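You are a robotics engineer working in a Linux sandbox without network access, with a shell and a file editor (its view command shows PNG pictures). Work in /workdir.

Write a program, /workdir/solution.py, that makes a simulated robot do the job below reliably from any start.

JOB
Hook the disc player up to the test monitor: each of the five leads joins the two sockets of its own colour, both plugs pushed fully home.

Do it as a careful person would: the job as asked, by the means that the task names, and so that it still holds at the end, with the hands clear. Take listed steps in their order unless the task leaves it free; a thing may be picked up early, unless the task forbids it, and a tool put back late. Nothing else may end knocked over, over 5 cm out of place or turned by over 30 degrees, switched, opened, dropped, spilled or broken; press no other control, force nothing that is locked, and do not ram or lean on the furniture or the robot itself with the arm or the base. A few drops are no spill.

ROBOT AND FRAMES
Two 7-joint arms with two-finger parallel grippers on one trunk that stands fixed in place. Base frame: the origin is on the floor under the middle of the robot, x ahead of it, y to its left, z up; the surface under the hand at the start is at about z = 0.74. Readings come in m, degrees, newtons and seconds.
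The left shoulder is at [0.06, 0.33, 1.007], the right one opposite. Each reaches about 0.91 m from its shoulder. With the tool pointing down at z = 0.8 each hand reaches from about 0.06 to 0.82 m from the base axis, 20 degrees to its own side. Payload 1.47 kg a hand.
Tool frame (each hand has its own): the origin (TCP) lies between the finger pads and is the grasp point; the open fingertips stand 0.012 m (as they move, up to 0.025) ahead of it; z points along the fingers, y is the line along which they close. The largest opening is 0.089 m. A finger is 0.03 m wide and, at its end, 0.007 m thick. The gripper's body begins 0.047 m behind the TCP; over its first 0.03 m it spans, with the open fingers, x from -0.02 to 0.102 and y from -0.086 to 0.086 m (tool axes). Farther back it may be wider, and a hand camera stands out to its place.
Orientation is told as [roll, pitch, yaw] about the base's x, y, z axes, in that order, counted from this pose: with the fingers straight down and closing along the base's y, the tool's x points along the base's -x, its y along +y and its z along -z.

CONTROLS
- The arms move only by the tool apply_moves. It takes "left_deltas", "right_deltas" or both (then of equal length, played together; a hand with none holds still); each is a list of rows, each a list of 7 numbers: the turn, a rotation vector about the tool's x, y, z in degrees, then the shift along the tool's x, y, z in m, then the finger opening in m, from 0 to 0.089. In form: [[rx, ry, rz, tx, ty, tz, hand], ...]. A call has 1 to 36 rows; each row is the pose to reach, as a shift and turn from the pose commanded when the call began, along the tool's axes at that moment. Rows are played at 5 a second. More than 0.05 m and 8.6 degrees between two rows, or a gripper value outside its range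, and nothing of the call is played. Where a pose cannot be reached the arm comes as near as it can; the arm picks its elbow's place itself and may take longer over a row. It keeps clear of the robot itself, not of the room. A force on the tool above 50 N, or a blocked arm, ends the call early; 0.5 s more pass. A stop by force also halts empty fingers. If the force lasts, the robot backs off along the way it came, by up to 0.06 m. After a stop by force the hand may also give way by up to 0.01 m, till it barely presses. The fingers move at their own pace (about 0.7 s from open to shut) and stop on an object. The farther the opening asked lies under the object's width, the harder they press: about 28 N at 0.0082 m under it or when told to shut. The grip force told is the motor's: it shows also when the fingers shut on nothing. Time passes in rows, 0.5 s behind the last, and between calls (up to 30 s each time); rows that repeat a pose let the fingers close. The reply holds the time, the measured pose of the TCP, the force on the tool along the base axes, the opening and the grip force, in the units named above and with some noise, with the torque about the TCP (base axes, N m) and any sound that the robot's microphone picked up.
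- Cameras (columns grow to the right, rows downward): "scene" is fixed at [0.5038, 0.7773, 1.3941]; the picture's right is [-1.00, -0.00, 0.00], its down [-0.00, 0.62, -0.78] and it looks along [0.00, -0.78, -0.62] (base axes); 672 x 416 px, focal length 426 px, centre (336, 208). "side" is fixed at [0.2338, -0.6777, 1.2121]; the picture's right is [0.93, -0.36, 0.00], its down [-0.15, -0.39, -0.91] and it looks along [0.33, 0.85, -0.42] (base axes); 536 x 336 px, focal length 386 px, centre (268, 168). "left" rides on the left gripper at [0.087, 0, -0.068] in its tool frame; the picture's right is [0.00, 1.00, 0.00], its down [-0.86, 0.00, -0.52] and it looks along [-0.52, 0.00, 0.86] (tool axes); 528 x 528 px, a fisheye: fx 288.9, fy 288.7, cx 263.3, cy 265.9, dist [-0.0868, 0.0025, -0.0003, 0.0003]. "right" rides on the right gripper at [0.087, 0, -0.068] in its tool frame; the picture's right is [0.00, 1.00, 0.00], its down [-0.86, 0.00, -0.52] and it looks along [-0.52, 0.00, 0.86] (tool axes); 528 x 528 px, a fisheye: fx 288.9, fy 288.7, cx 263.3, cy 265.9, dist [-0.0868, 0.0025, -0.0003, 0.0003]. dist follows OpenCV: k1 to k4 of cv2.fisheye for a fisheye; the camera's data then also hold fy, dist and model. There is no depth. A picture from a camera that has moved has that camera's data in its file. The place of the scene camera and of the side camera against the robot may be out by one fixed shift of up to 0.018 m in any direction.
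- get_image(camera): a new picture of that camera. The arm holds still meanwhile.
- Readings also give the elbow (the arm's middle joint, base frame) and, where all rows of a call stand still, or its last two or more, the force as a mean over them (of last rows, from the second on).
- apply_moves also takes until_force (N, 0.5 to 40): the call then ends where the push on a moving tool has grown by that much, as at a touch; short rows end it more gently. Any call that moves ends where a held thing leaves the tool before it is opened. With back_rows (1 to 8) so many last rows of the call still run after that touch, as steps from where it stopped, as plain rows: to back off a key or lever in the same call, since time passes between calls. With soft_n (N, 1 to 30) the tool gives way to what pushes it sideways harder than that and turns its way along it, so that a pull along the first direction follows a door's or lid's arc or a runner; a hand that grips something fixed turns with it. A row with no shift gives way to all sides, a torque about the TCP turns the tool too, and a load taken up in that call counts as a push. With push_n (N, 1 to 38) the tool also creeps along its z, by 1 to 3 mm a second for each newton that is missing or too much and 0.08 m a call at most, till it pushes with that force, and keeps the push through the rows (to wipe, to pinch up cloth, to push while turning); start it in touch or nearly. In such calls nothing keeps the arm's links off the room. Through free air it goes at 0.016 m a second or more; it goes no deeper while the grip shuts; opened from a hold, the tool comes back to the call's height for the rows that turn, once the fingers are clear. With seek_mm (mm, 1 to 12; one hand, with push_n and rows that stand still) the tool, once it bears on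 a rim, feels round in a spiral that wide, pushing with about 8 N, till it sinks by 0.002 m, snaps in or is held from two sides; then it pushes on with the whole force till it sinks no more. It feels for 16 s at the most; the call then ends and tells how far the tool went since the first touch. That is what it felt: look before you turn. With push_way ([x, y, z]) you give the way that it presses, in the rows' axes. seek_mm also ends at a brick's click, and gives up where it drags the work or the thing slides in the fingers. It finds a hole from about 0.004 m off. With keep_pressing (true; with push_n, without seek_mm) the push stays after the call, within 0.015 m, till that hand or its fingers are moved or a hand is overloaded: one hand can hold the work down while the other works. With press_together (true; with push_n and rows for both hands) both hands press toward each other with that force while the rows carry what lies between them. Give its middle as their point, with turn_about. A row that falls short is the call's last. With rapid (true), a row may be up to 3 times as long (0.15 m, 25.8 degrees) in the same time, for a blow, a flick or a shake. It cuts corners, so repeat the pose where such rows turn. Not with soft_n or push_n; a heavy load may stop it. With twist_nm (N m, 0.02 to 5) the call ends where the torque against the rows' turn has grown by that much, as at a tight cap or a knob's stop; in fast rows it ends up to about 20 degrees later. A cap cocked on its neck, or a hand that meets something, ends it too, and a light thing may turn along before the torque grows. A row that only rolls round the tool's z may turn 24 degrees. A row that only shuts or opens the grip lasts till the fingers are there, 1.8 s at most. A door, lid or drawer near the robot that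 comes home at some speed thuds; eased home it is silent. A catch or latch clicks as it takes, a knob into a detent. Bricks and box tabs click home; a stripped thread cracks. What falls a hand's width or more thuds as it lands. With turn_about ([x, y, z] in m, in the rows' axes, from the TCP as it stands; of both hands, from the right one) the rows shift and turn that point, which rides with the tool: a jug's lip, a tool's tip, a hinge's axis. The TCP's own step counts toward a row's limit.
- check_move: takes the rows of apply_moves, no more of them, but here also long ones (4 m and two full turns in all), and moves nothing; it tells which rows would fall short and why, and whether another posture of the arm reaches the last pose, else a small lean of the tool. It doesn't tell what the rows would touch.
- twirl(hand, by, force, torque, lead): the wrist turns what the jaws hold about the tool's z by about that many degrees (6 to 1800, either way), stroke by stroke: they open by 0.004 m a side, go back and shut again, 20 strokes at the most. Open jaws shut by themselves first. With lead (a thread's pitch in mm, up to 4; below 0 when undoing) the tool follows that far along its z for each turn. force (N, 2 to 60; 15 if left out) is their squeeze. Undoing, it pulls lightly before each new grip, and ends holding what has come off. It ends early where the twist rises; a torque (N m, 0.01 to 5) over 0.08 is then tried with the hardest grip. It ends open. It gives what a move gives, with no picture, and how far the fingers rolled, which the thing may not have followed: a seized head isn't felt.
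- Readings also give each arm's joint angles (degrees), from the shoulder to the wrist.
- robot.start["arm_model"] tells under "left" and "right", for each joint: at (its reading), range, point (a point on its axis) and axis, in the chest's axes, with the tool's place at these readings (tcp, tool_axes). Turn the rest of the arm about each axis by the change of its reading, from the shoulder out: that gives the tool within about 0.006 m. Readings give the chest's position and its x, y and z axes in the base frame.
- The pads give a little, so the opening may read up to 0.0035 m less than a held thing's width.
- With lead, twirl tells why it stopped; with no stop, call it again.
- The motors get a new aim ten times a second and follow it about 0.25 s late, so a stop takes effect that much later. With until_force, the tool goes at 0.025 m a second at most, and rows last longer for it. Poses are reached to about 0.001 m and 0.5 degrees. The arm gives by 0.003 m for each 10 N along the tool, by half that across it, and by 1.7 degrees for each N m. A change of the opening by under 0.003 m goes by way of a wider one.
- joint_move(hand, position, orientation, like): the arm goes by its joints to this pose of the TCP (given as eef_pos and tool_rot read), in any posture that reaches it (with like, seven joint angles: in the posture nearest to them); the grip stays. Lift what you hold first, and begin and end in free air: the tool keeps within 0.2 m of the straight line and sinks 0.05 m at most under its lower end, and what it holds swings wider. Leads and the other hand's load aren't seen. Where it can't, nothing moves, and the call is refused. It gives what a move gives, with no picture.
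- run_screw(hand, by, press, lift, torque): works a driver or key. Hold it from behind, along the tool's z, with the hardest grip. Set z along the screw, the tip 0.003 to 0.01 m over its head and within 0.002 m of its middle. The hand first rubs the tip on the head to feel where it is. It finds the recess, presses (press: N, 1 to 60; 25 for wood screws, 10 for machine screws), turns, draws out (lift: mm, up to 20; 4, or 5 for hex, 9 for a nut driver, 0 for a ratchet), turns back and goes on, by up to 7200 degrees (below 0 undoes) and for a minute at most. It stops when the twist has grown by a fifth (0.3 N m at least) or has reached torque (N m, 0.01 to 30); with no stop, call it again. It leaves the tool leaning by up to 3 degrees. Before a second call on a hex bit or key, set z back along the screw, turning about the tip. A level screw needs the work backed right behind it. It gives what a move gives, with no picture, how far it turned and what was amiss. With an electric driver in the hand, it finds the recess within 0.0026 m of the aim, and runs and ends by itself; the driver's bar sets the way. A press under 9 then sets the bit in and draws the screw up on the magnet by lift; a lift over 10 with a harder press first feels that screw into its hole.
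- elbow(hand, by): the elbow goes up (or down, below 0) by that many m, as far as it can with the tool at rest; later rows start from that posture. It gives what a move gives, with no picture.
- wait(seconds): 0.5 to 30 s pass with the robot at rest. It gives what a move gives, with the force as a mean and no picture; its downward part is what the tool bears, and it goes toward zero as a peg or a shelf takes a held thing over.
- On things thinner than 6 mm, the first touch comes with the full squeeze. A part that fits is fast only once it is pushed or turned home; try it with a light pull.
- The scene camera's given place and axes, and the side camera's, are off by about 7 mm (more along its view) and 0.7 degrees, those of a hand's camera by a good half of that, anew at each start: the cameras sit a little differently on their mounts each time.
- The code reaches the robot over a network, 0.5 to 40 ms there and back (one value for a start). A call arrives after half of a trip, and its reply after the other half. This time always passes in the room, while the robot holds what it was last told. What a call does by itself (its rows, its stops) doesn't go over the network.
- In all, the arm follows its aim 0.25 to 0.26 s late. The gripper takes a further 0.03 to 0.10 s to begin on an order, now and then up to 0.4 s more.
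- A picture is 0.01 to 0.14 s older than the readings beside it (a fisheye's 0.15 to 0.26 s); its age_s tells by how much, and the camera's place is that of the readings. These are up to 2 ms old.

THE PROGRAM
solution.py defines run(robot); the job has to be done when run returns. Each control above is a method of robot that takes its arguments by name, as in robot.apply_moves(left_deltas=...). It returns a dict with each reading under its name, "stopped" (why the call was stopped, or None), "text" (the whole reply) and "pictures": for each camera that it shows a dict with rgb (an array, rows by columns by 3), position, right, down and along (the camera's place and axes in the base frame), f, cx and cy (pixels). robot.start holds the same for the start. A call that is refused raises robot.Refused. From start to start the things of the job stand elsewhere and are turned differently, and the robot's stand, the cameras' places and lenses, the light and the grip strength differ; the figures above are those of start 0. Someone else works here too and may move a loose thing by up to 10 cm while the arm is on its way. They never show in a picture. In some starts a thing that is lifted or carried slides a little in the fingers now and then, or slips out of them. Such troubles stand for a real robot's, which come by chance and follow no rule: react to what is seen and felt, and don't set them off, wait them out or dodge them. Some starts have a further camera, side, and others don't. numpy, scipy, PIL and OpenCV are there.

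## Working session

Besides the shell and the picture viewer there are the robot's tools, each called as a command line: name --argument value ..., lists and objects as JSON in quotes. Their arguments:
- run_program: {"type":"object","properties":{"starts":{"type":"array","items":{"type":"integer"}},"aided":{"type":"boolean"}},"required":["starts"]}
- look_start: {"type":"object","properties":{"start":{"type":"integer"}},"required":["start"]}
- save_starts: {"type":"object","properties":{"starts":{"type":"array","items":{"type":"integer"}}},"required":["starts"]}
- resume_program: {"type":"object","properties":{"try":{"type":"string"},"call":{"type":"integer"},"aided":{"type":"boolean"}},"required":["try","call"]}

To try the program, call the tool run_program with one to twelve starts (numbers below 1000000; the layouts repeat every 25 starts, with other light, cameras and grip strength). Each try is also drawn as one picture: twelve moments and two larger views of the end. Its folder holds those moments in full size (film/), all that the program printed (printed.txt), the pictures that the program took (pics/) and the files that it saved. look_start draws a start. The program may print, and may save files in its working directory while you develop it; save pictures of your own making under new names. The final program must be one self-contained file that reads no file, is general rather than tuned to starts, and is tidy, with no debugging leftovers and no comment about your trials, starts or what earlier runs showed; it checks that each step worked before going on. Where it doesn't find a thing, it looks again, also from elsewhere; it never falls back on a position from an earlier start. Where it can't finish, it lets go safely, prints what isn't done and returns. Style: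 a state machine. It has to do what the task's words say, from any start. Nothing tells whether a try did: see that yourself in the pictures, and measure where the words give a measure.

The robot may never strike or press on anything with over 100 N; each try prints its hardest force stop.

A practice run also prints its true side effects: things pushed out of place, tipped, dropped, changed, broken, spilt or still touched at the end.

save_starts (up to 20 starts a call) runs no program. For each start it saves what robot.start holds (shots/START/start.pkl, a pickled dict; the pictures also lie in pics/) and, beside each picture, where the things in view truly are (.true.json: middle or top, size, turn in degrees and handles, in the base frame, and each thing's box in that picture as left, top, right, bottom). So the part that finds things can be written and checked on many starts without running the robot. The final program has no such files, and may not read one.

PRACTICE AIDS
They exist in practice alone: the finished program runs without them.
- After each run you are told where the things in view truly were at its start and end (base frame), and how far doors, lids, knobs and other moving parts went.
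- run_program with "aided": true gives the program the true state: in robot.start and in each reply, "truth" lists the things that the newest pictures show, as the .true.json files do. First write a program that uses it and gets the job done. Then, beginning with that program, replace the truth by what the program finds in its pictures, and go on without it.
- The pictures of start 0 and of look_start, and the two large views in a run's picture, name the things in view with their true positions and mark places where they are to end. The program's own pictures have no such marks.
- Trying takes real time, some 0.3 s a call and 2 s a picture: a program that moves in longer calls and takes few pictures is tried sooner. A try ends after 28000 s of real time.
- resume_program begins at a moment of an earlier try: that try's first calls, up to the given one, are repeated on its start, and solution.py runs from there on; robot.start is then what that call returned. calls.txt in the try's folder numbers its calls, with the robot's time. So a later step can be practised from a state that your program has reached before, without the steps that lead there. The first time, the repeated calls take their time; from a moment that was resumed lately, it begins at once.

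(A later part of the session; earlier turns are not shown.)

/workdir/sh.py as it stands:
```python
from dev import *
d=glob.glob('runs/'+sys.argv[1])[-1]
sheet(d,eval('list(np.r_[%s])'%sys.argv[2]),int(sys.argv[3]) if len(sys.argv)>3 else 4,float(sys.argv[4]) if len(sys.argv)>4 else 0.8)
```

View /workdir/start0/pics/000_scene.png

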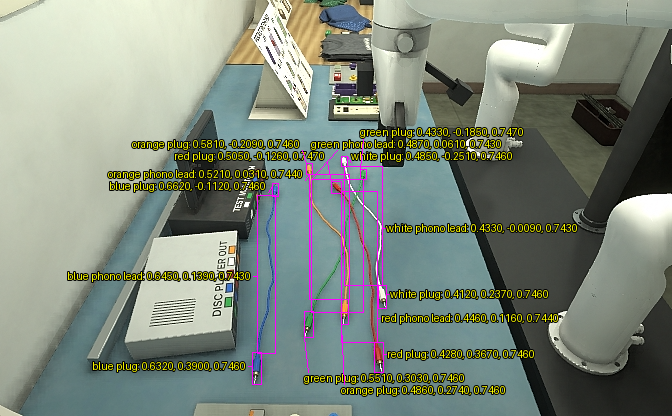

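run_program --starts '[28,49,46,64,50,51,52,54,55,56,57,58]' --aided true

```text
start 28: the program ran to its end; ended at 835 s after 441 calls; force stops 0; side effects: none; picture: runs/015_start28/film.png
truly, at the start (base frame, m): red phono lead middle [0.474, 0.015, 0.743]; red plug middle [0.432, 0.262, 0.746], turned 19.0 degrees; red plug middle [0.522, -0.231, 0.746], turned 24.0 degrees; white phono lead middle [0.493, 0.001, 0.744]; white plug middle [0.506, 0.253, 0.746], turned 176.0 degrees; white plug middle [0.471, -0.249, 0.746], turned -4.0 degrees; green phono lead middle [0.54, 0.134, 0.743]; green plug middle [0.542, 0.386, 0.746], turned 17.0 degrees; green plug middle [0.543, -0.117, 0.746], turned 13.0 degrees; orange phono lead middle [0.683, 0.203, 0.743]; orange plug middle [0.752, 0.445, 0.746], turned -80.0 degrees; orange plug middle [0.616, -0.038, 0.747], turned 75.0 degrees; blue phono lead middle [0.652, 0.003, 0.743]; blue plug middle [0.622, 0.253, 0.746], turned 16.0 degrees; blue plug middle [0.686, -0.246, 0.746], turned 24.0 degrees; test monitor middle [0.781, -0.035, 0.844], turned -93.0 degrees
truly, at the end (base frame, m): red phono lead middle [0.548, 0.055, 0.759]; red plug middle [0.64, 0.216, 0.772], turned -58.0 degrees; red plug middle [0.679, -0.094, 0.772], turned 73.0 degrees; white phono lead middle [0.564, 0.072, 0.756]; white plug middle [0.647, 0.184, 0.772], turned -79.0 degrees; white plug middle [0.688, 0.037, 0.772], turned 87.0 degrees; green phono lead middle [0.543, 0.139, 0.753]; green plug middle [0.629, 0.281, 0.772], turned 102.0 degrees; green plug middle [0.685, 0.004, 0.772], turned 82.0 degrees; orange phono lead middle [0.539, 0.062, 0.755]; orange plug middle [0.653, 0.152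, 0.772], turned 119.0 degrees; orange plug middle [0.683, -0.028, 0.772], turned -91.0 degrees; blue phono lead middle [0.548, 0.087, 0.752]; blue plug middle [0.635, 0.249, 0.772], turned 136.0 degrees; blue plug middle [0.681, -0.061, 0.772], turned 85.0 degrees; blue damper middle [0.503, 0.476, 0.753], turned -90.0 degrees
All five leads are home at both ends.
sim 835.2 real 2714 {'FIND_UNITS': 1, 'CALIBRATE': 1, 'PLAN': 17, 'TAKE_PLUG': 16, 'CARRY': 14, 'INSERT': 14, 'RELEASE': 11, 'LAY_DOWN': 7, 'TIP_UNIT': 2, 'RESEAT': 1, 'CHECK': 1}

start 49: the program ran to its end; ended at 547 s after 297 calls; force stops 0; side effects: none; picture: runs/015_start49/film.png
truly, at the start (base frame, m): red phono lead middle [0.457, -0.057, 0.743]; red plug middle [0.429, 0.193, 0.746], turned 18.0 degrees; red plug middle [0.491, -0.306, 0.746], turned 22.0 degrees; white phono lead middle [0.498, 0.081, 0.743]; white plug middle [0.488, 0.333, 0.746], turned 22.0 degrees; white plug middle [0.514, -0.17, 0.746], turned 18.0 degrees; green phono lead middle [0.605, -0.032, 0.743]; green plug middle [0.614, 0.219, 0.746], turned 16.0 degrees; green plug middle [0.602, -0.284, 0.746], turned 11.0 degrees; orange phono lead middle [0.549, -0.021, 0.743]; orange plug middle [0.572, 0.229, 0.746], turned 5.0 degrees; orange plug middle [0.531, -0.272, 0.746], turned 14.0 degrees; blue phono lead middle [0.694, 0.137, 0.743]; blue plug middle [0.761, 0.379, 0.746], turned -22.0 degrees; blue plug middle [0.633, -0.107, 0.746], turned 49.0 degrees
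truly, at the end (base frame, m): red phono lead middle [0.581, 0.003, 0.758]; red plug middle [0.675, 0.173, 0.772], turned 154.0 degrees; red plug middle [0.694, -0.165, 0.772], turned 95.0 degrees; white phono lead middle [0.554, 0.052, 0.755]; white plug middle [0.681, 0.14, 0.772], turned 150.0 degrees; white plug middle [0.687, -0.034, 0.772], turned 93.0 degrees; green phono lead middle [0.574, 0.062, 0.754]; green plug middle [0.664, 0.238, 0.772], turned 100.0 degrees; green plug middle [0.688, -0.067, 0.772], turned 68.0 degrees; orange phono lead middle [0.564, 0.012, 0.753]; orange plug middle [0.687, 0.108, 0.772], turned 104.0 degrees; orange plug middle [0.69, -0.1, 0.772], turned -55.0 degrees; blue phono lead middle [0.579, 0.024, 0.756]; blue plug middle [0.669, 0.205, 0.772], turned 105.0 degrees; blue plug middle [0.692, -0.132, 0.772], turned -66.0 degrees; blue damper middle [0.503, 0.426, 0.753], turned -90.0 degrees
All five leads are home at both ends.
sim 546.6 real 1702 {'FIND_UNITS': 1, 'CALIBRATE': 1, 'PLAN': 12, 'TAKE_PLUG': 11, 'CARRY': 10, 'INSERT': 10, 'RELEASE': 10, 'LAY_DOWN': 2, 'TIP_UNIT': 1, 'CHECK': 1}

start 46: the program ran to its end; ended at 744 s after 387 calls; force stops 0; side effects: none; picture: runs/015_start46/film.png
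truly, at the start (base frame, m): red phono lead middle [0.464, -0.058, 0.743]; red plug middle [0.413, 0.188, 0.746], turned 21.0 degrees; red plug middle [0.52, -0.304, 0.746], turned 14.0 degrees; white phono lead middle [0.497, 0.047, 0.744]; white plug middle [0.516, 0.297, 0.746], turned -1.0 degrees; white plug middle [0.431, -0.189, 0.746], turned 57.0 degrees; green phono lead middle [0.639, -0.02, 0.743]; green plug middle [0.671, 0.226, 0.746], turned 4.0 degrees; green plug middle [0.624, -0.269, 0.746], turned 10.0 degrees; orange phono lead middle [0.601, 0.061, 0.743]; orange plug middle [0.605, 0.312, 0.746], turned 7.0 degrees; orange plug middle [0.602, -0.191, 0.746], turned 12.0 degrees; blue phono lead middle [0.682, -0.053, 0.744]; blue plug middle [0.624, 0.193, 0.746], turned 85.0 degrees; blue plug middle [0.73, -0.3, 0.746], turned 11.0 degrees; blue damper middle [0.503, 0.426, 0.753], turned -90.0 degrees
truly, at the end (base frame, m): red phono lead middle [0.585, 0.015, 0.76]; red plug middle [0.686, 0.184, 0.772], turned 108.0 degrees; red plug middle [0.692, -0.157, 0.772], turned -84.0 degrees; white phono lead middle [0.565, 0.071, 0.754]; white plug middle [0.688, 0.151, 0.772], turned 113.0 degrees; white plug middle [0.699, -0.025, 0.772], turned 85.0 degrees; green phono lead middle [0.58, 0.083, 0.752]; green plug middle [0.682, 0.249, 0.772], turned -132.0 degrees; green plug middle [0.697, -0.058, 0.772], turned 85.0 degrees; orange phono lead middle [0.575, 0.039, 0.752]; orange plug middle [0.69, 0.118, 0.772], turned 96.0 degrees; orange plug middle [0.696, -0.091, 0.772], turned -30.0 degrees; blue phono lead middle [0.589, 0.046, 0.757]; blue plug middle [0.684, 0.216, 0.772], turned 92.0 degrees; blue plug middle [0.694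, -0.124, 0.772], turned -110.0 degrees; blue damper middle [0.503, 0.426, 0.753], turned -90.0 degrees
All five leads are home at both ends.
sim 744.1 real 2336 {'FIND_UNITS': 1, 'CALIBRATE': 1, 'PLAN': 16, 'TAKE_PLUG': 14, 'CARRY': 13, 'INSERT': 13, 'RELEASE': 10, 'LAY_DOWN': 5, 'TAKE_CABLE': 1, 'CHECK': 1}

start 64: the program ran to its end; ended at 712 s after 379 calls; force stops 0; side effects: none; picture: runs/015_start64/film.png
truly, at the start (base frame, m): red phono lead middle [0.493, 0.011, 0.743]; red plug middle [0.445, 0.255, 0.746], turned 21.0 degrees; red plug middle [0.548, -0.233, 0.746], turned 33.0 degrees; white phono lead middle [0.503, 0.0, 0.744]; white plug middle [0.507, 0.248, 0.746], turned -164.0 degrees; white plug middle [0.489, -0.25, 0.746], turned 10.0 degrees; green phono lead middle [0.582, 0.014, 0.743]; green plug middle [0.55, 0.26, 0.746], turned 19.0 degrees; green plug middle [0.636, -0.23, 0.746], turned 27.0 degrees; orange phono lead middle [0.577, 0.138, 0.744]; orange plug middle [0.567, 0.388, 0.746], turned 15.0 degrees; orange plug middle [0.571, -0.11, 0.747], turned 82.0 degrees; blue phono lead middle [0.611, 0.136, 0.743]; blue plug middle [0.595, 0.384, 0.746], turned 17.0 degrees; blue plug middle [0.667, -0.108, 0.746], turned 61.0 degrees; test monitor middle [0.766, -0.035, 0.844], turned -93.0 degrees
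truly, at the end (base frame, m): red phono lead middle [0.561, 0.077, 0.761]; red plug middle [0.667, 0.242, 0.772], turned 75.0 degrees; red plug middle [0.664, -0.096, 0.772], turned -83.0 degrees; white phono lead middle [0.539, 0.125, 0.755]; white plug middle [0.668, 0.209, 0.772], turned 93.0 degrees; white plug middle [0.671, 0.036, 0.772], turned 86.0 degrees; green phono lead middle [0.56, 0.14, 0.754]; green plug middle [0.664, 0.308, 0.772], turned 93.0 degrees; green plug middle [0.669, 0.003, 0.772], turned -85.0 degrees; orange phono lead middle [0.552, 0.099, 0.755]; orange plug middle [0.67, 0.176, 0.772], turned 115.0 degrees; orange plug middle [0.667, -0.03, 0.772], turned 87.0 degrees; blue phono lead middle [0.564, 0.115, 0.756]; blue plug middle [0.665, 0.275, 0.772], turned 93.0 degrees; blue plug middle [0.666, -0.063, 0.772], turned 86.0 degrees; blue damper middle [0.503, 0.476, 0.753], turned -90.0 degrees
All five leads are home at both ends.
sim 711.8 real 2273 {'FIND_UNITS': 1, 'CALIBRATE': 1, 'PLAN': 16, 'TAKE_CABLE': 1, 'LAY_DOWN': 4, 'TAKE_PLUG': 14, 'CARRY': 13, 'INSERT': 13, 'RELEASE': 10, 'CHECK': 1}

start 50: the program ran to its end; ended at 480 s after 267 calls; force stops 0; side effects: none; picture: runs/015_start50/film.png
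truly, at the start (base frame, m): red phono lead middle [0.446, 0.116, 0.744]; red plug middle [0.428, 0.367, 0.746], turned 9.0 degrees; red plug middle [0.505, -0.126, 0.747], turned 112.0 degrees; white phono lead middle [0.433, -0.009, 0.743]; white plug middle [0.412, 0.237, 0.746], turned 16.0 degrees; white plug middle [0.485, -0.251, 0.746], turned 44.0 degrees; green phono lead middle [0.487, 0.061, 0.743]; green plug middle [0.551, 0.303, 0.746], turned 1.0 degrees; green plug middle [0.433, -0.185, 0.747], turned 75.0 degrees; orange phono lead middle [0.521, 0.031, 0.744]; orange plug middle [0.486, 0.274, 0.746], turned 8.0 degrees; orange plug middle [0.581, -0.209, 0.746], turned -180.0 degrees; blue phono lead middle [0.645, 0.139, 0.743]; blue plug middle [0.632, 0.39, 0.746], turned 14.0 degrees; blue plug middle [0.662, -0.112, 0.746], turned 23.0 degrees; blue damper middle [0.503, 0.476, 0.753], turned -90.0 degrees
truly, at the end (base frame, m): red phono lead middle [0.576, 0.051, 0.758]; red plug middle [0.678, 0.228, 0.772], turned -81.0 degrees; red plug middle [0.68, -0.111, 0.772], turned -92.0 degrees; white phono lead middle [0.553, 0.105, 0.757]; white plug middle [0.683, 0.195, 0.772], turned 99.0 degrees; white plug middle [0.684, 0.021, 0.772], turned 88.0 degrees; green phono lead middle [0.563, 0.138, 0.755]; green plug middle [0.668, 0.293, 0.772], turned 99.0 degrees; green plug middle [0.683, -0.012, 0.772], turned 86.0 degrees; orange phono lead middle [0.558, 0.06, 0.753]; orange plug middle [0.688, 0.163, 0.772], turned 102.0 degrees; orange plug middle [0.682, -0.045, 0.772], turned -52.0 degrees; blue phono lead middle [0.574, 0.09, 0.753]; blue plug middle [0.673, 0.26, 0.772], turned 113.0 degrees; blue plug middle [0.681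, -0.078, 0.772], turned -90.0 degrees; blue damper middle [0.503, 0.476, 0.753], turned -90.0 degrees
All five leads are home at both ends.
sim 480.1 real 1425 {'FIND_UNITS': 1, 'CALIBRATE': 1, 'PLAN': 11, 'TAKE_PLUG': 10, 'CARRY': 10, 'INSERT': 10, 'RELEASE': 10, 'CHECK': 1}

start 51: the program ran to its end; ended at 609 s after 335 calls; force stops 0; side effects: none; picture: runs/015_start51/film.png
truly, at the start (base frame, m): red phono lead middle [0.423, 0.048, 0.743]; red plug middle [0.395, 0.298, 0.746], turned 18.0 degrees; red plug middle [0.456, -0.201, 0.746], turned 22.0 degrees; white phono lead middle [0.509, 0.112, 0.743]; white plug middle [0.496, 0.363, 0.746], turned 18.0 degrees; white plug middle [0.527, -0.139, 0.746], turned 14.0 degrees; green phono lead middle [0.552, 0.172, 0.743]; green plug middle [0.559, 0.423, 0.746], turned 8.0 degrees; green plug middle [0.558, -0.079, 0.746], turned 12.0 degrees; orange phono lead middle [0.59, 0.087, 0.744]; orange plug middle [0.587, 0.337, 0.746], turned 163.0 degrees; orange plug middle [0.581, -0.163, 0.746], turned 173.0 degrees; blue phono lead middle [0.639, 0.161, 0.743]; blue plug middle [0.65, 0.413, 0.746], turned 9.0 degrees; blue plug middle [0.634, -0.09, 0.746], turned 18.0 degrees; blue damper middle [0.503, 0.526, 0.753], turned -90.0 degrees
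truly, at the end (base frame, m): red phono lead middle [0.571, 0.13, 0.761]; red plug middle [0.697, 0.289, 0.772], turned 113.0 degrees; red plug middle [0.655, -0.043, 0.772], turned 80.0 degrees; white phono lead middle [0.552, 0.187, 0.754]; white plug middle [0.698, 0.256, 0.772], turned 95.0 degrees; white plug middle [0.664, 0.089, 0.772], turned 84.0 degrees; green phono lead middle [0.566, 0.215, 0.754]; green plug middle [0.693, 0.355, 0.772], turned 93.0 degrees; green plug middle [0.662, 0.056, 0.772], turned 85.0 degrees; orange phono lead middle [0.556, 0.135, 0.755]; orange plug middle [0.7, 0.223, 0.772], turned -87.0 degrees; orange plug middle [0.659, 0.023, 0.772], turned -94.0 degrees; blue phono lead middle [0.574, 0.165, 0.752]; blue plug middle [0.695, 0.322, 0.772], turned -88.0 degrees; blue plug middle [0.657, -0.01, 0.772], turned -93.0 degrees; blue damper middle [0.503, 0.526, 0.753], turned -90.0 degrees
All five leads are home at both ends.
sim 608.7 real 1741 {'FIND_UNITS': 1, 'CALIBRATE': 1, 'PLAN': 15, 'TAKE_PLUG': 14, 'CARRY': 12, 'INSERT': 12, 'LAY_DOWN': 2, 'RELEASE': 10, 'CHECK': 1}

start 52: the program ran to its end; ended at 471 s after 265 calls; force stops 0; side effects: none; picture: runs/015_start52/film.png
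truly, at the start (base frame, m): red phono lead middle [0.46, -0.065, 0.743]; red plug middle [0.414, 0.183, 0.746], turned 24.0 degrees; red plug middle [0.476, -0.315, 0.746], turned 25.0 degrees; white phono lead middle [0.486, 0.022, 0.743]; white plug middle [0.469, 0.273, 0.746], turned 166.0 degrees; white plug middle [0.503, -0.229, 0.746], turned 4.0 degrees; green phono lead middle [0.517, 0.007, 0.743]; green plug middle [0.509, 0.248, 0.746], turned 146.0 degrees; green plug middle [0.537, -0.233, 0.746], turned 156.0 degrees; orange phono lead middle [0.495, -0.039, 0.745]; orange plug middle [0.535, 0.202, 0.746], turned 147.0 degrees; orange plug middle [0.514, -0.288, 0.746], turned 2.0 degrees; blue phono lead middle [0.631, 0.044, 0.743]; blue plug middle [0.611, 0.295, 0.746], turned 16.0 degrees; blue plug middle [0.657, -0.206, 0.746], turned 25.0 degrees; blue damper middle [0.503, 0.376, 0.753], turned -90.0 degrees
truly, at the end (base frame, m): red phono lead middle [0.582, -0.046, 0.76]; red plug middle [0.67, 0.132, 0.772], turned 107.0 degrees; red plug middle [0.695, -0.214, 0.772], turned 89.0 degrees; white phono lead middle [0.552, 0.009, 0.754]; white plug middle [0.673, 0.099, 0.772], turned 101.0 degrees; white plug middle [0.69, -0.082, 0.772], turned 91.0 degrees; green phono lead middle [0.569, 0.038, 0.754]; green plug middle [0.665, 0.198, 0.772], turned 106.0 degrees; green plug middle [0.691, -0.115, 0.772], turned -25.0 degrees; orange phono lead middle [0.558, -0.039, 0.754]; orange plug middle [0.676, 0.066, 0.772], turned 98.0 degrees; orange plug middle [0.692, -0.148, 0.772], turned 90.0 degrees; blue phono lead middle [0.582, -0.01, 0.753]; blue plug middle [0.667, 0.165, 0.772], turned -91.0 degrees; blue plug middle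 [0.693, -0.181, 0.772], turned 91.0 degrees; blue damper middle [0.503, 0.376, 0.753], turned -90.0 degrees
All five leads are home at both ends.
sim 470.9 real 1406 {'FIND_UNITS': 1, 'CALIBRATE': 1, 'PLAN': 11, 'TAKE_PLUG': 10, 'CARRY': 10, 'INSERT': 10, 'RELEASE': 10, 'CHECK': 1}

start 54: the program ran to its end; ended at 522 s after 291 calls; force stops 0; side effects: none; picture: runs/015_start54/film.png
truly, at the start (base frame, m): red phono lead middle [0.417, -0.136, 0.743]; red plug middle [0.365, 0.11, 0.746], turned 23.0 degrees; red plug middle [0.473, -0.381, 0.746], turned 27.0 degrees; white phono lead middle [0.616, -0.114, 0.744]; white plug middle [0.664, 0.132, 0.746], turned -12.0 degrees; white plug middle [0.589, -0.364, 0.746], turned 172.0 degrees; green phono lead middle [0.558, 0.056, 0.743]; green plug middle [0.569, 0.307, 0.746], turned 15.0 degrees; green plug middle [0.553, -0.196, 0.746], turned 11.0 degrees; orange phono lead middle [0.589, 0.012, 0.743]; orange plug middle [0.6, 0.263, 0.746], turned 7.0 degrees; orange plug middle [0.583, -0.24, 0.746], turned 14.0 degrees; blue phono lead middle [0.626, -0.025, 0.743]; blue plug middle [0.639, 0.225, 0.746], turned 6.0 degrees; blue plug middle [0.619, -0.274, 0.746], turned 13.0 degrees; blue damper middle [0.503, 0.376, 0.753], turned -90.0 degrees
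truly, at the end (base frame, m): red phono lead middle [0.576, -0.015, 0.76]; red plug middle [0.687, 0.148, 0.772], turned 61.0 degrees; red plug middle [0.668, -0.196, 0.772], turned -11.0 degrees; white phono lead middle [0.611, -0.019, 0.753]; white plug middle [0.687, 0.115, 0.772], turned 89.0 degrees; white plug middle [0.683, -0.065, 0.772], turned -104.0 degrees; green phono lead middle [0.573, 0.067, 0.757]; green plug middle [0.688, 0.214, 0.772], turned 89.0 degrees; green plug middle [0.679, -0.098, 0.772], turned -48.0 degrees; orange phono lead middle [0.563, 0.007, 0.754]; orange plug middle [0.686, 0.082, 0.772], turned 90.0 degrees; orange plug middle [0.676, -0.13, 0.772], turned 83.0 degrees; blue phono lead middle [0.596, 0.024, 0.753]; blue plug middle [0.688, 0.181, 0.772], turned 95.0 degrees; blue plug middle [0.672, -0.163, 0.772], turned -82.0 degrees; blue damper middle [0.503, 0.376, 0.753], turned -90.0 degrees
All five leads are home at both ends.
sim 521.6 real 1581 {'FIND_UNITS': 1, 'CALIBRATE': 1, 'PLAN': 12, 'TAKE_PLUG': 11, 'CARRY': 11, 'INSERT': 11, 'RELEASE': 10, 'LAY_DOWN': 1, 'CHECK': 1}

start 55: the program ran to its end; ended at 1124 s after 496 calls; force stops 0; side effects: none; picture: runs/015_start55/film.png
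truly, at the start (base frame, m): red phono lead middle [0.424, 0.102, 0.743]; red plug middle [0.444, 0.352, 0.746], turned 7.0 degrees; red plug middle [0.409, -0.149, 0.746], turned 11.0 degrees; white phono lead middle [0.503, 0.155, 0.743]; white plug middle [0.511, 0.407, 0.746], turned 14.0 degrees; white plug middle [0.501, -0.096, 0.746], turned 10.0 degrees; green phono lead middle [0.565, 0.077, 0.744]; green plug middle [0.575, 0.328, 0.746], turned 0.0 degrees; green plug middle [0.575, -0.174, 0.746], turned -179.0 degrees; orange phono lead middle [0.56, 0.188, 0.743]; orange plug middle [0.546, 0.43, 0.746], turned 145.0 degrees; orange plug middle [0.599, -0.055, 0.746], turned 140.0 degrees; blue phono lead middle [0.644, 0.16, 0.743]; blue plug middle [0.659, 0.411, 0.746], turned 8.0 degrees; blue plug middle [0.635, -0.091, 0.746], turned 17.0 degrees; blue damper middle [0.503, 0.526, 0.753], turned -90.0 degrees
truly, at the end (base frame, m): red phono lead middle [0.424, 0.102, 0.743]; red plug middle [0.444, 0.352, 0.746], turned 7.0 degrees; red plug middle [0.409, -0.149, 0.746], turned 11.0 degrees; white phono lead middle [0.524, 0.219, 0.75]; white plug middle [0.517, 0.438, 0.747], turned 156.0 degrees; white plug middle [0.696, 0.083, 0.772], turned 82.0 degrees; green phono lead middle [0.543, 0.17, 0.748]; green plug middle [0.595, 0.37, 0.747], turned -33.0 degrees; green plug middle [0.692, 0.05, 0.772], turned 83.0 degrees; orange phono lead middle [0.54, 0.15, 0.752]; orange plug middle [0.681, 0.233, 0.772], turned 151.0 degrees; orange plug middle [0.487, -0.062, 0.748], turned -1.0 degrees; blue phono lead middle [0.546, 0.141, 0.748]; blue plug middle [0.602, 0.343, 0.747], turned 136.0 degrees; blue plug middle [0.685, -0.015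, 0.772], turned 67.0 degrees; blue damper middle [0.503, 0.526, 0.753], turned -90.0 degrees
DEV CAP
Not done: the red lead is not home in the player.
Not done: the red lead is not home in the monitor.
Not done: the orange lead is not home in the monitor.
Not done: the green lead is not home in the player.
Not done: the blue lead is not home in the player.
Not done: the white lead is not home in the player.
sim 1124.0 real 3302 {'FIND_UNITS': 1, 'CALIBRATE': 1, 'PLAN': 19, 'TAKE_CABLE': 1, 'LAY_DOWN': 14, 'TAKE_PLUG': 17, 'CARRY': 17, 'INSERT': 17, 'RELEASE': 4}

start 56: the program ran to its end; ended at 586 s after 313 calls; force stops 0; side effects: none; picture: runs/015_start56/film.png
truly, at the start (base frame, m): red phono lead middle [0.48, -0.077, 0.743]; red plug middle [0.457, 0.174, 0.746], turned 17.0 degrees; red plug middle [0.508, -0.327, 0.746], turned 21.0 degrees; white phono lead middle [0.438, -0.11, 0.743]; white plug middle [0.419, 0.141, 0.746], turned 24.0 degrees; white plug middle [0.461, -0.36, 0.746], turned 19.0 degrees; green phono lead middle [0.641, -0.129, 0.746]; green plug middle [0.622, 0.122, 0.746], turned -178.0 degrees; green plug middle [0.643, -0.381, 0.746], turned -2.0 degrees; orange phono lead middle [0.634, -0.021, 0.743]; orange plug middle [0.67, 0.228, 0.746], turned -4.0 degrees; orange plug middle [0.608, -0.272, 0.746], turned -33.0 degrees; blue phono lead middle [0.617, -0.028, 0.744]; blue plug middle [0.63, 0.216, 0.746], turned 140.0 degrees; blue plug middle [0.638, -0.275, 0.746], turned 177.0 degrees
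truly, at the end (base frame, m): red phono lead middle [0.585, -0.039, 0.755]; red plug middle [0.687, 0.127, 0.772], turned 96.0 degrees; red plug middle [0.69, -0.209, 0.772], turned 84.0 degrees; white phono lead middle [0.558, 0.012, 0.757]; white plug middle [0.688, 0.094, 0.772], turned 112.0 degrees; white plug middle [0.689, -0.077, 0.772], turned -85.0 degrees; green phono lead middle [0.571, 0.003, 0.754]; green plug middle [0.593, 0.233, 0.746], turned 172.0 degrees; green plug middle [0.689, -0.11, 0.772], turned 91.0 degrees; orange phono lead middle [0.583, -0.009, 0.756]; orange plug middle [0.69, 0.061, 0.772], turned 91.0 degrees; orange plug middle [0.689, -0.143, 0.772], turned 91.0 degrees; blue phono lead middle [0.586, 0.007, 0.748]; blue plug middle [0.579, 0.253, 0.746], turned -177.0 degrees; blue plug middle [0.69, -0.176, 0.772], turned 86.0 degrees; blue damper middle [0.503, 0.376, 0.753], turned -90.0 degrees
Not done: the green lead is not home in the player.
Not done: the blue lead is not home in the player.
sim 585.8 real 1760 {'FIND_UNITS': 1, 'CALIBRATE': 1, 'PLAN': 16, 'TAKE_PLUG': 10, 'CARRY': 10, 'INSERT': 9, 'RELEASE': 8, 'TAKE_CABLE': 2, 'LAY_DOWN': 3, 'CHECK': 4}

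start 57: the program ran to its end; ended at 486 s after 268 calls; force stops 0; side effects: none; picture: runs/015_start57/film.png
truly, at the start (base frame, m): red phono lead middle [0.513, 0.035, 0.743]; red plug middle [0.461, 0.277, 0.746], turned 164.0 degrees; red plug middle [0.575, -0.206, 0.746], turned 33.0 degrees; white phono lead middle [0.49, 0.2, 0.744]; white plug middle [0.468, 0.449, 0.746], turned 12.0 degrees; white plug middle [0.497, -0.048, 0.747], turned 83.0 degrees; green phono lead middle [0.623, 0.063, 0.743]; green plug middle [0.569, 0.305, 0.747], turned 104.0 degrees; green plug middle [0.665, -0.18, 0.746], turned 160.0 degrees; orange phono lead middle [0.586, 0.18, 0.743]; orange plug middle [0.606, 0.431, 0.746], turned 3.0 degrees; orange plug middle [0.572, -0.071, 0.746], turned 23.0 degrees; blue phono lead middle [0.625, 0.124, 0.744]; blue plug middle [0.651, 0.374, 0.746], turned 20.0 degrees; blue plug middle [0.606, -0.126, 0.746], turned 1.0 degrees; blue damper middle [0.503, 0.526, 0.753], turned -90.0 degrees
truly, at the end (base frame, m): red phono lead middle [0.584, 0.118, 0.762]; red plug middle [0.694, 0.29, 0.772], turned 100.0 degrees; red plug middle [0.673, -0.057, 0.772], turned -30.0 degrees; white phono lead middle [0.553, 0.176, 0.755]; white plug middle [0.695, 0.257, 0.772], turned 100.0 degrees; white plug middle [0.666, 0.074, 0.772], turned 93.0 degrees; green phono lead middle [0.613, 0.182, 0.759]; green plug middle [0.692, 0.356, 0.772], turned -87.0 degrees; green plug middle [0.668, 0.042, 0.772], turned 92.0 degrees; orange phono lead middle [0.563, 0.138, 0.753]; orange plug middle [0.696, 0.224, 0.772], turned 100.0 degrees; orange plug middle [0.669, 0.009, 0.772], turned 93.0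 degrees; blue phono lead middle [0.598, 0.159, 0.754]; blue plug middle [0.693, 0.323, 0.772], turned 92.0 degrees; blue plug middle [0.671, -0.024, 0.772], turned 21.0 degrees; blue damper middle [0.503, 0.526, 0.753], turned -90.0 degrees
All five leads are home at both ends.
sim 486.0 real 1496 {'FIND_UNITS': 1, 'CALIBRATE': 1, 'PLAN': 11, 'TAKE_PLUG': 10, 'CARRY': 10, 'INSERT': 10, 'RELEASE': 10, 'CHECK': 1}

start 58: the program ran to its end; ended at 478 s after 275 calls; force stops 0; side effects: none; picture: runs/015_start58/film.png
truly, at the start (base frame, m): red phono lead middle [0.479, -0.035, 0.744]; red plug middle [0.474, 0.21, 0.746], turned 77.0 degrees; red plug middle [0.538, -0.278, 0.746], turned 11.0 degrees; white phono lead middle [0.46, 0.106, 0.743]; white plug middle [0.422, 0.35, 0.746], turned 34.0 degrees; white plug middle [0.472, -0.134, 0.746], turned 88.0 degrees; green phono lead middle [0.541, 0.118, 0.743]; green plug middle [0.525, 0.369, 0.746], turned 21.0 degrees; green plug middle [0.562, -0.133, 0.746], turned 17.0 degrees; orange phono lead middle [0.597, 0.132, 0.743]; orange plug middle [0.595, 0.383, 0.746], turned 11.0 degrees; orange plug middle [0.604, -0.12, 0.746], turned 19.0 degrees; blue phono lead middle [0.659, 0.139, 0.743]; blue plug middle [0.674, 0.39, 0.746], turned 8.0 degrees; blue plug middle [0.648, -0.112, 0.746], turned 17.0 degrees; blue damper middle [0.503, 0.476, 0.753], turned -90.0 degrees
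truly, at the end (base frame, m): red phono lead middle [0.599, 0.067, 0.759]; red plug middle [0.702, 0.24, 0.772], turned -96.0 degrees; red plug middle [0.694, -0.106, 0.772], turned -76.0 degrees; white phono lead middle [0.57, 0.138, 0.755]; white plug middle [0.702, 0.207, 0.772], turned -90.0 degrees; white plug middle [0.69, 0.026, 0.772], turned 90.0 degrees; green phono lead middle [0.588, 0.153, 0.755]; green plug middle [0.702, 0.306, 0.772], turned 91.0 degrees; green plug middle [0.691, -0.008, 0.772], turned 90.0 degrees; orange phono lead middle [0.575, 0.086, 0.752]; orange plug middle [0.702, 0.174, 0.772], turned 101.0 degrees; orange plug middle [0.692, -0.04, 0.772], turned 90.0 degrees; blue phono lead middle [0.6, 0.104, 0.753]; blue plug middle [0.702, 0.273, 0.772], turned 108.0 degrees; blue plug middle [0.693, -0.073, 0.772], turned 90.0 degrees; blue damper middle [0.503, 0.476, 0.753], turned -90.0 degrees
All five leads are home at both ends.
sim 477.7 real 1447 {'FIND_UNITS': 1, 'CALIBRATE': 1, 'PLAN': 11, 'TAKE_PLUG': 10, 'CARRY': 10, 'INSERT': 10, 'RELEASE': 10, 'CHECK': 1}
```

```bash
cd /workdir && for s in 55 56; do echo == $s; python3 lg.py 015_start$s | cut -c1-250; done; grep -h "^units" runs/015_start55/log.txt; grep -h "^calibrate" runs/015_start55/log.txt | cut -c1-260
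```

```text
== 55

#22 v13 blue l 0.647 0.312 0.744 72 0.000 0.000 CABLE TO 0.537 0.225 72 LAY_DOWN
#35 v16 blue r 0.645 -0.132 0.746 -90 0.000 10 (25,012,) v18 d-0 d7 seat -0.77/0.96
#60 v21 green r 0.575 -0.174 0.746 -90 8 10 (25,033,) v23 d7 seat -1.09/0.97
#84 v26 orange l 0.545 0.428 0.746 78 0.000 -0.000 (25,012,) v28 d-1 d0 !STOP(#102) <NOTE sought [ 9.5733 -0.9474 -0.4124] #102 v28> d10 seat -0.4/0.97
#110 v31 orange r 0.604 -0.071 0.746 -84 8 10 (25,033,) v33 d7 <NOTE no snap [0.58 1.65 2.22] #130 v33> <BACK OUT insert+17 #130 v33> LAY_DOWN
#136 v35 orange r 0.569 -0.072 0.746 -90 8 10 (25,033,) v37 d1 d1 !STOP(#154) <NOTE sought [ 6.6195 -0.4062  2.7409] #154 v37> d7 <NOTE no snap [-3.07 -0.78  2.34] #158 v37> <BACK OUT insert+17 #158 v37> LAY_DOWN
#166 v39 orange r 0.595 -0.084 0.746 -66 8 10 (25,033,) v41 d1 d1 !STOP(#183) <NOTE sought [ 4.5855 -1.1747  6.243 ] #183 v41> d5 <NOTE no snap [-3.21  1.16  1.27] #187 v41> <BACK OUT insert+17 #187 v41> LAY_DOWN
#193 v43 orange r 0.569 -0.074 0.746 -90 8 10 (25,033,) v45 d1 d1 <NOTE sought [2.6224 3.1252 3.3913] #211 v45> d3 <BACK OUT insert+17 #213 v45> LAY_DOWN
#219 v47 white r 0.503 -0.100 0.746 -90 12 15 (25,043,) v49 d6 seat -0.53/0.96
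#243 v52 orange r 0.601 -0.080 0.746 -78 8 10 (25,033,) v54 d1 d1 !STOP(#261) <NOTE sought [ 5.303  -0.6637  4.3349] #261 v54> d5 <NOTE no snap [-5.49 -1.12  2.3 ] #265 v54> <BACK OUT insert+17 #265 v54> LAY_DOWN
#273 v56 orange r 0.603 -0.124 0.746 -72 8 10 (25,033,) v58 d0 d0 <NOTE sought [ 6.6283 -0.6958  3.5627] #290 v58> d7 <NOTE no snap [-6.59  1.17  0.45] #294 v58> <BACK OUT insert+17 #294 v58> LAY_DOWN
#300 v60 orange r 0.577 -0.142 0.746 -90 8 10 (25,033,) v62 d1 d1 !STOP(#318) <NOTE sought [ 6.8621 -0.7932  3.0373] #318 v62> d7 <NOTE no snap [-5.98 -2.13  2.95] #322 v62> <BACK OUT insert+17 #322 v62> LAY_DOWN
#328 v64 orange r 0.551 -0.154 0.746 -96 8 10 (25,033,) v66 d-1 d-1 !STOP(#346) <NOTE sought [ 4.0722 -1.186   3.7543] #346 v66> d4 <NOTE no snap [-2.22  0.48  1.69] #350 v66> <BACK OUT insert+17 #350 v66> LAY_DOWN
#356 v68 orange r 0.531 -0.132 0.746 -102 8 10 (25,033,) v70 d0 d1 !STOP(#374) <NOTE sought [ 5.786  -0.6053  3.082 ] #374 v70> d6 <NOTE no snap [-2.33  0.83  1.38] #378 v70> <BACK OUT insert+17 #378 v70> LAY_DOWN
#384 v72 orange r 0.511 -0.110 0.746 -102 8 10 (25,033,) v74 d0 d0 <NOTE sought [ 1.6962  6.9453 -1.9496] #402 v74> d1 <BACK OUT insert+17 #404 v74> LAY_DOWN
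#412 v76 orange r 0.537 -0.124 0.746 -90 8 10 (25,033,) v78 d0 d0 !STOP(#429) <NOTE sought [ 6.344  -0.4809  3.1975] #429 v78> d6 <NOTE no snap [-5.57 -0.87  1.67] #433 v78> <BACK OUT insert+17 #433 v78> LAY_DOWN
#439 v80 orange r 0.511 -0.112 0.746 -108 8 10 (25,033,) v82 d1 d0 !STOP(#458) <NOTE sought [ 5.5334 -1.9561  3.7498] #458 v82> d6 <NOTE no snap [-5.72 -1.56  1.98] #462 v82> <BACK OUT insert+17 #462 v82> LAY_DOWN
#468 v84 orange r 0.507 -0.084 0.746 -102 8 10 (25,033,) v86 d-0 d-0 !STOP(#486) <NOTE sought [ 4.7583 -0.8178  3.3212] #486 v86> d5 <NOTE no snap [-3.71  0.43  2.5 ] #490 v86> <BACK OUT insert+17 #490 v86> LAY_DOWN
== 56

#22 v13 green r 0.647 -0.381 0.748 -90 0.000 0.000 (25,012,) v15 d6 seat -0.71/0.96
#45 v18 orange l 0.671 0.227 0.748 84 0.000 -0.000 (18,046,-14.0) !STOP(#55) <GIVE UP carry+9 #55 v19> miss1@v21
#61 v23 blue r 0.639 -0.275 0.748 -84 0.000 0.000 (25,012,) v25 d5 seat -1.12/0.96 miss3@v28 miss3@v30 miss3@v32
#91 v32 orange r 0.605 -0.292 0.748 -84 0.000 0.000 (25,012,) v34 d6 seat -0.16/0.97
#115 v37 red r 0.509 -0.327 0.748 -84 0.000 0.000 (25,012,) v39 d5 seat -0.34/0.97
#139 v42 red l 0.457 0.179 0.748 96 0.000 -0.000 (25,012,) v44 d5 seat -0.24/0.96
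#163 v47 white r 0.463 -0.365 0.748 -84 0.000 0.000 (25,012,) v49 d7 seat -0.59/0.96
#187 v52 white l 0.425 0.199 0.748 66 0.000 -0.000 (25,012,) v54 d6 seat -0.52/0.97
#211 v57 orange l 0.586 0.152 0.746 26 0.000 0.000 CABLE TO 0.585 0.112 91 LAY_DOWN
#225 v60 orange l 0.662 0.205 0.748 48 0.000 -0.000 (18,012,) v62 d5 <NOTE no snap [ 1.3  -2.06  1.3 ] #245 v62> <BACK OUT insert+17 #245 v62> LAY_DOWN
#251 v64 orange l 0.590 0.242 0.748 90 0.000 -0.000 (25,012,) v66 d5 seat 0.58/0.96
#275 v69 green l 0.599 0.147 0.746 61 0.000 0.000 CABLE TO 0.584 0.159 91 LAY_DOWN CHECK seat 0.18/0.96 seat -0.52/0.96 seat -91.66/0.0 seat -103.44/0.0 seat 0.23/0.95 seat -0.62/0.96 seat 0.27/0.96 seat 1.01/0.96 seat -0.57/0.96 seat -0.8/0.96 CHECK
units [(array([0.6874, 0.3014, 0.7719]), 2.4, False), (array([0.7026, 0.0179, 0.7719]), -6.2, True)]
calibrate [-0.9, 3.5, 7.0, -5.4, -4.6, 2.5, 687.4, 300.8, 771.8, 2288.5] [0.8, 1.1, -0.5, 1.1] [240, 144, 240, 173, 210] fit 0.17 1.0
calibrate [1.7, 2.6, 3.3, -4.7, 2.1, -3.0, 699.6, -14.9, 772.0, -5888.1] [-0.5, -1.3, -0.2, -0.1] [203, 125, 200, 130, 186] fit 0.19 0.96
calibrate [-0.2, 4.1, 6.9, -3.5, -5.3, 2.0, 687.4, 301.4, 771.8, 2377.9] [0.1, 0.3, -0.2, 0.1] [240, 144, 240, 173, 209] fit 0.22 1.0
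calibrate [1.8, 2.1, 3.8, -5.4, 2.6, -0.9, 702.6, 17.9, 768.0, -6186.1] [0.1, -0.3, 0.0, -0.0] [240, 119, 210, 171, 185] fit 0.17 1.0
```

```bash
cd /workdir && python3 t11.py 015_start55 | cut -c1-170; grep -A14 "#122 \|#123 " runs/015_start55/log.txt | head -18 | sed 's/\["stopped.*//' | cut -c1-190
```

```text
runs/015_start55 ['units [(array([0.6874, 0.3014, 0.7719]), 2.4, False), (array([0.7026, 0.0179, 0.7719]), -6.2, True)]']
 18 r blu w 0.0128 roll  10 err [ 1.2 -0.7  0.7] tilt 90 | pick err [-1.3 -1.1  0.8] 90 ('MISS', [-0.1, 7.1])
 23 r gre w 0.0126 roll  10 err [ 0.7  0.3 -0.1] tilt 90 | pick err [-0.8 -0.8  0.8] 90 [6.6, 0.2, -0.1]
 28 l ora w 0.0131 roll   0 err [1.5 0.3 0.8] tilt 90 | pick err [0.8 1.6 0.8] 90 ('MISS', [-1.0, 0.2, 9.6])
 33 r ora w 0.0130 roll  10 err [-0.5 -0.3  1.2] tilt 92 | pick err [-0.8  0.2  0.8] 90 [7.2, 0.3, -1.5]
 37 r ora w 0.0127 roll  10 err [-1.4  0.   1.9] tilt 79 | pick err [-0.9  0.9  1.8] 80 ('MISS', [0.8, 1.2, 6.6])
 41 r ora w 0.0129 roll  10 err [-0.9 -0.7  1.8] tilt 76 | pick err [-0.5  0.8  2.8] 75 ('MISS', [0.5, 0.6, 4.6])
 45 r ora w 0.0128 roll  10 err [-1.3 -0.6  2.2] tilt 75 | pick err [-0.8  1.3  2.8] 75 ('MISS', [0.8, 1.2, 2.9])
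 49 r whi w 0.0126 roll  15 err [ 0.4 -0.   0.6] tilt 91 | pick err [-0.8  0.7  0.8] 90 [6.1, 0.5, -0.6]
 54 r ora w 0.0128 roll  10 err [-1.5  0.1  3. ] tilt 75 | pick err [-1.3  1.2  1.8] 75 ('MISS', [1.0, 1.2, 5.3])
 58 r ora w 0.0127 roll  10 err [-1.   0.1  1.6] tilt 76 | pick err [-1.2  0.5  2.8] 75 ('MISS', [0.4, 0.5, 6.6])
 62 r ora w 0.0126 roll  10 err [-0.9  0.   1.9] tilt 78 | pick err [-0.3  1.2  1.8] 79 ('MISS', [0.5, 0.6, 6.9])
 66 r ora w 0.0129 roll  10 err [-0.  -0.2  0. ] tilt 84 | pick err [-0.5  0.6  1.8] 80 ('MISS', [-1.2, -1.1, 4.1])
 70 r ora w 0.0129 roll  10 err [-0.8 -0.1  2.2] tilt 79 | pick err [-0.4  1.2  1.8] 78 ('MISS', [0.5, 0.5, 5.8])
 74 r ora w 0.0125 roll  10 err [-0.   0.1  1.9] tilt 77 | pick err [-0.9  0.9  1.8] 77 ('MISS', [0.4, 0.4, 1.3])
 78 r ora w 0.0123 roll  10 err [-0.5  0.3  1.3] tilt 79 | pick err [-0.9  1.2  1.8] 78 ('MISS', [0.4, 0.3, 6.3])
 82 r ora w 0.0128 roll  10 err [-1.3  0.1  1.9] tilt 77 | pick err [-0.2  1.2  1.8] 77 ('MISS', [0.6, 0.3, 5.5])
 86 r ora w 0.0127 roll  10 err [-0.5 -0.2  2.3] tilt 78 | pick err [-0.7  0.8  1.8] 77 ('MISS', [-0.4, -0.3, 4.8])
   #122 t=213.3 apply  r n3 [0.6476, 0.0193, 0.8187] [10.0, -8.0, -7.7] F[-0.8, -0.5, 0.4] w0.0130 
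   #123 t=215.1 apply {'until_force': 8} r n6 [0.6521, 0.0184, 0.7964] [10.0, -7.9, -7.2] F[-1.0, -0.4, 0.4] w0.0130 
   #124 t=216.0 apply  r n2 [0.6565, 0.019, 0.7936] [10.0, -7.9, -7.2] F[0.1, 0.7, 0.5] w0.0130 
   #125 t=216.7 apply  r n1 [0.6594, 0.0179, 0.7939] [10.0, -7.9, -7.2] F[0.2, 0.1, -0.2] w0.0130 
aimed [-6.5543 -0.5988 -0.0189]
   #126 t=221.0 apply {'until_force': 6} r n18 [0.6734, 0.0173, 0.7927] [10.0, -7.4, -7.3] F[0.0, 0.9, -1.8] w0.0130 
pushed [ 7.2425  0.2526 -1.5394]
   #127 t=222.5 apply  r n5 [0.6735, 0.0173, 0.7927] [9.9, -7.3, -7.1] F[-3.7, 1.3, -1.2] w0.0130 
   #128 t=224.1 apply  r n5 [0.6768, 0.0169, 0.7926] [10.0, -7.3, -7.1] F[-8.4, 0.1, 2.2] w0.0130 
   #129 t=224.8 apply  r n1 [0.6767, 0.0169, 0.7924] [10.1, -7.6, -7.2] F[-4.0, 0.8, 1.5] w0.0130 
   #130 t=226.1 apply  r n4 [0.6766, 0.0169, 0.7923] [10.2, -7.8, -7.2] F[0.58, 1.65, 2.22] w0.0130 
NOTE no snap [0.58 1.65 2.22]
BACK OUT insert+17
   #131 t=228.2 apply  r n5 [0.6355, 0.0215, 0.8422] [10.0, -7.7, -7.8] F[-0.5, 0.0, 0.4] w0.0130 
STATE LAY_DOWN
   #132 t=233.2 apply {'until_force': 5} r n13 [0.5679, -0.0641, 0.8435] [-0.1, -8.1, -92.3] F[0.1, 0.5, -1.0] w0.0130 
```

```bash
cd /workdir && python3 sh.py 015_start55 32,33,36,37,44,45 3 0.9
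```

```text
(no output)
```

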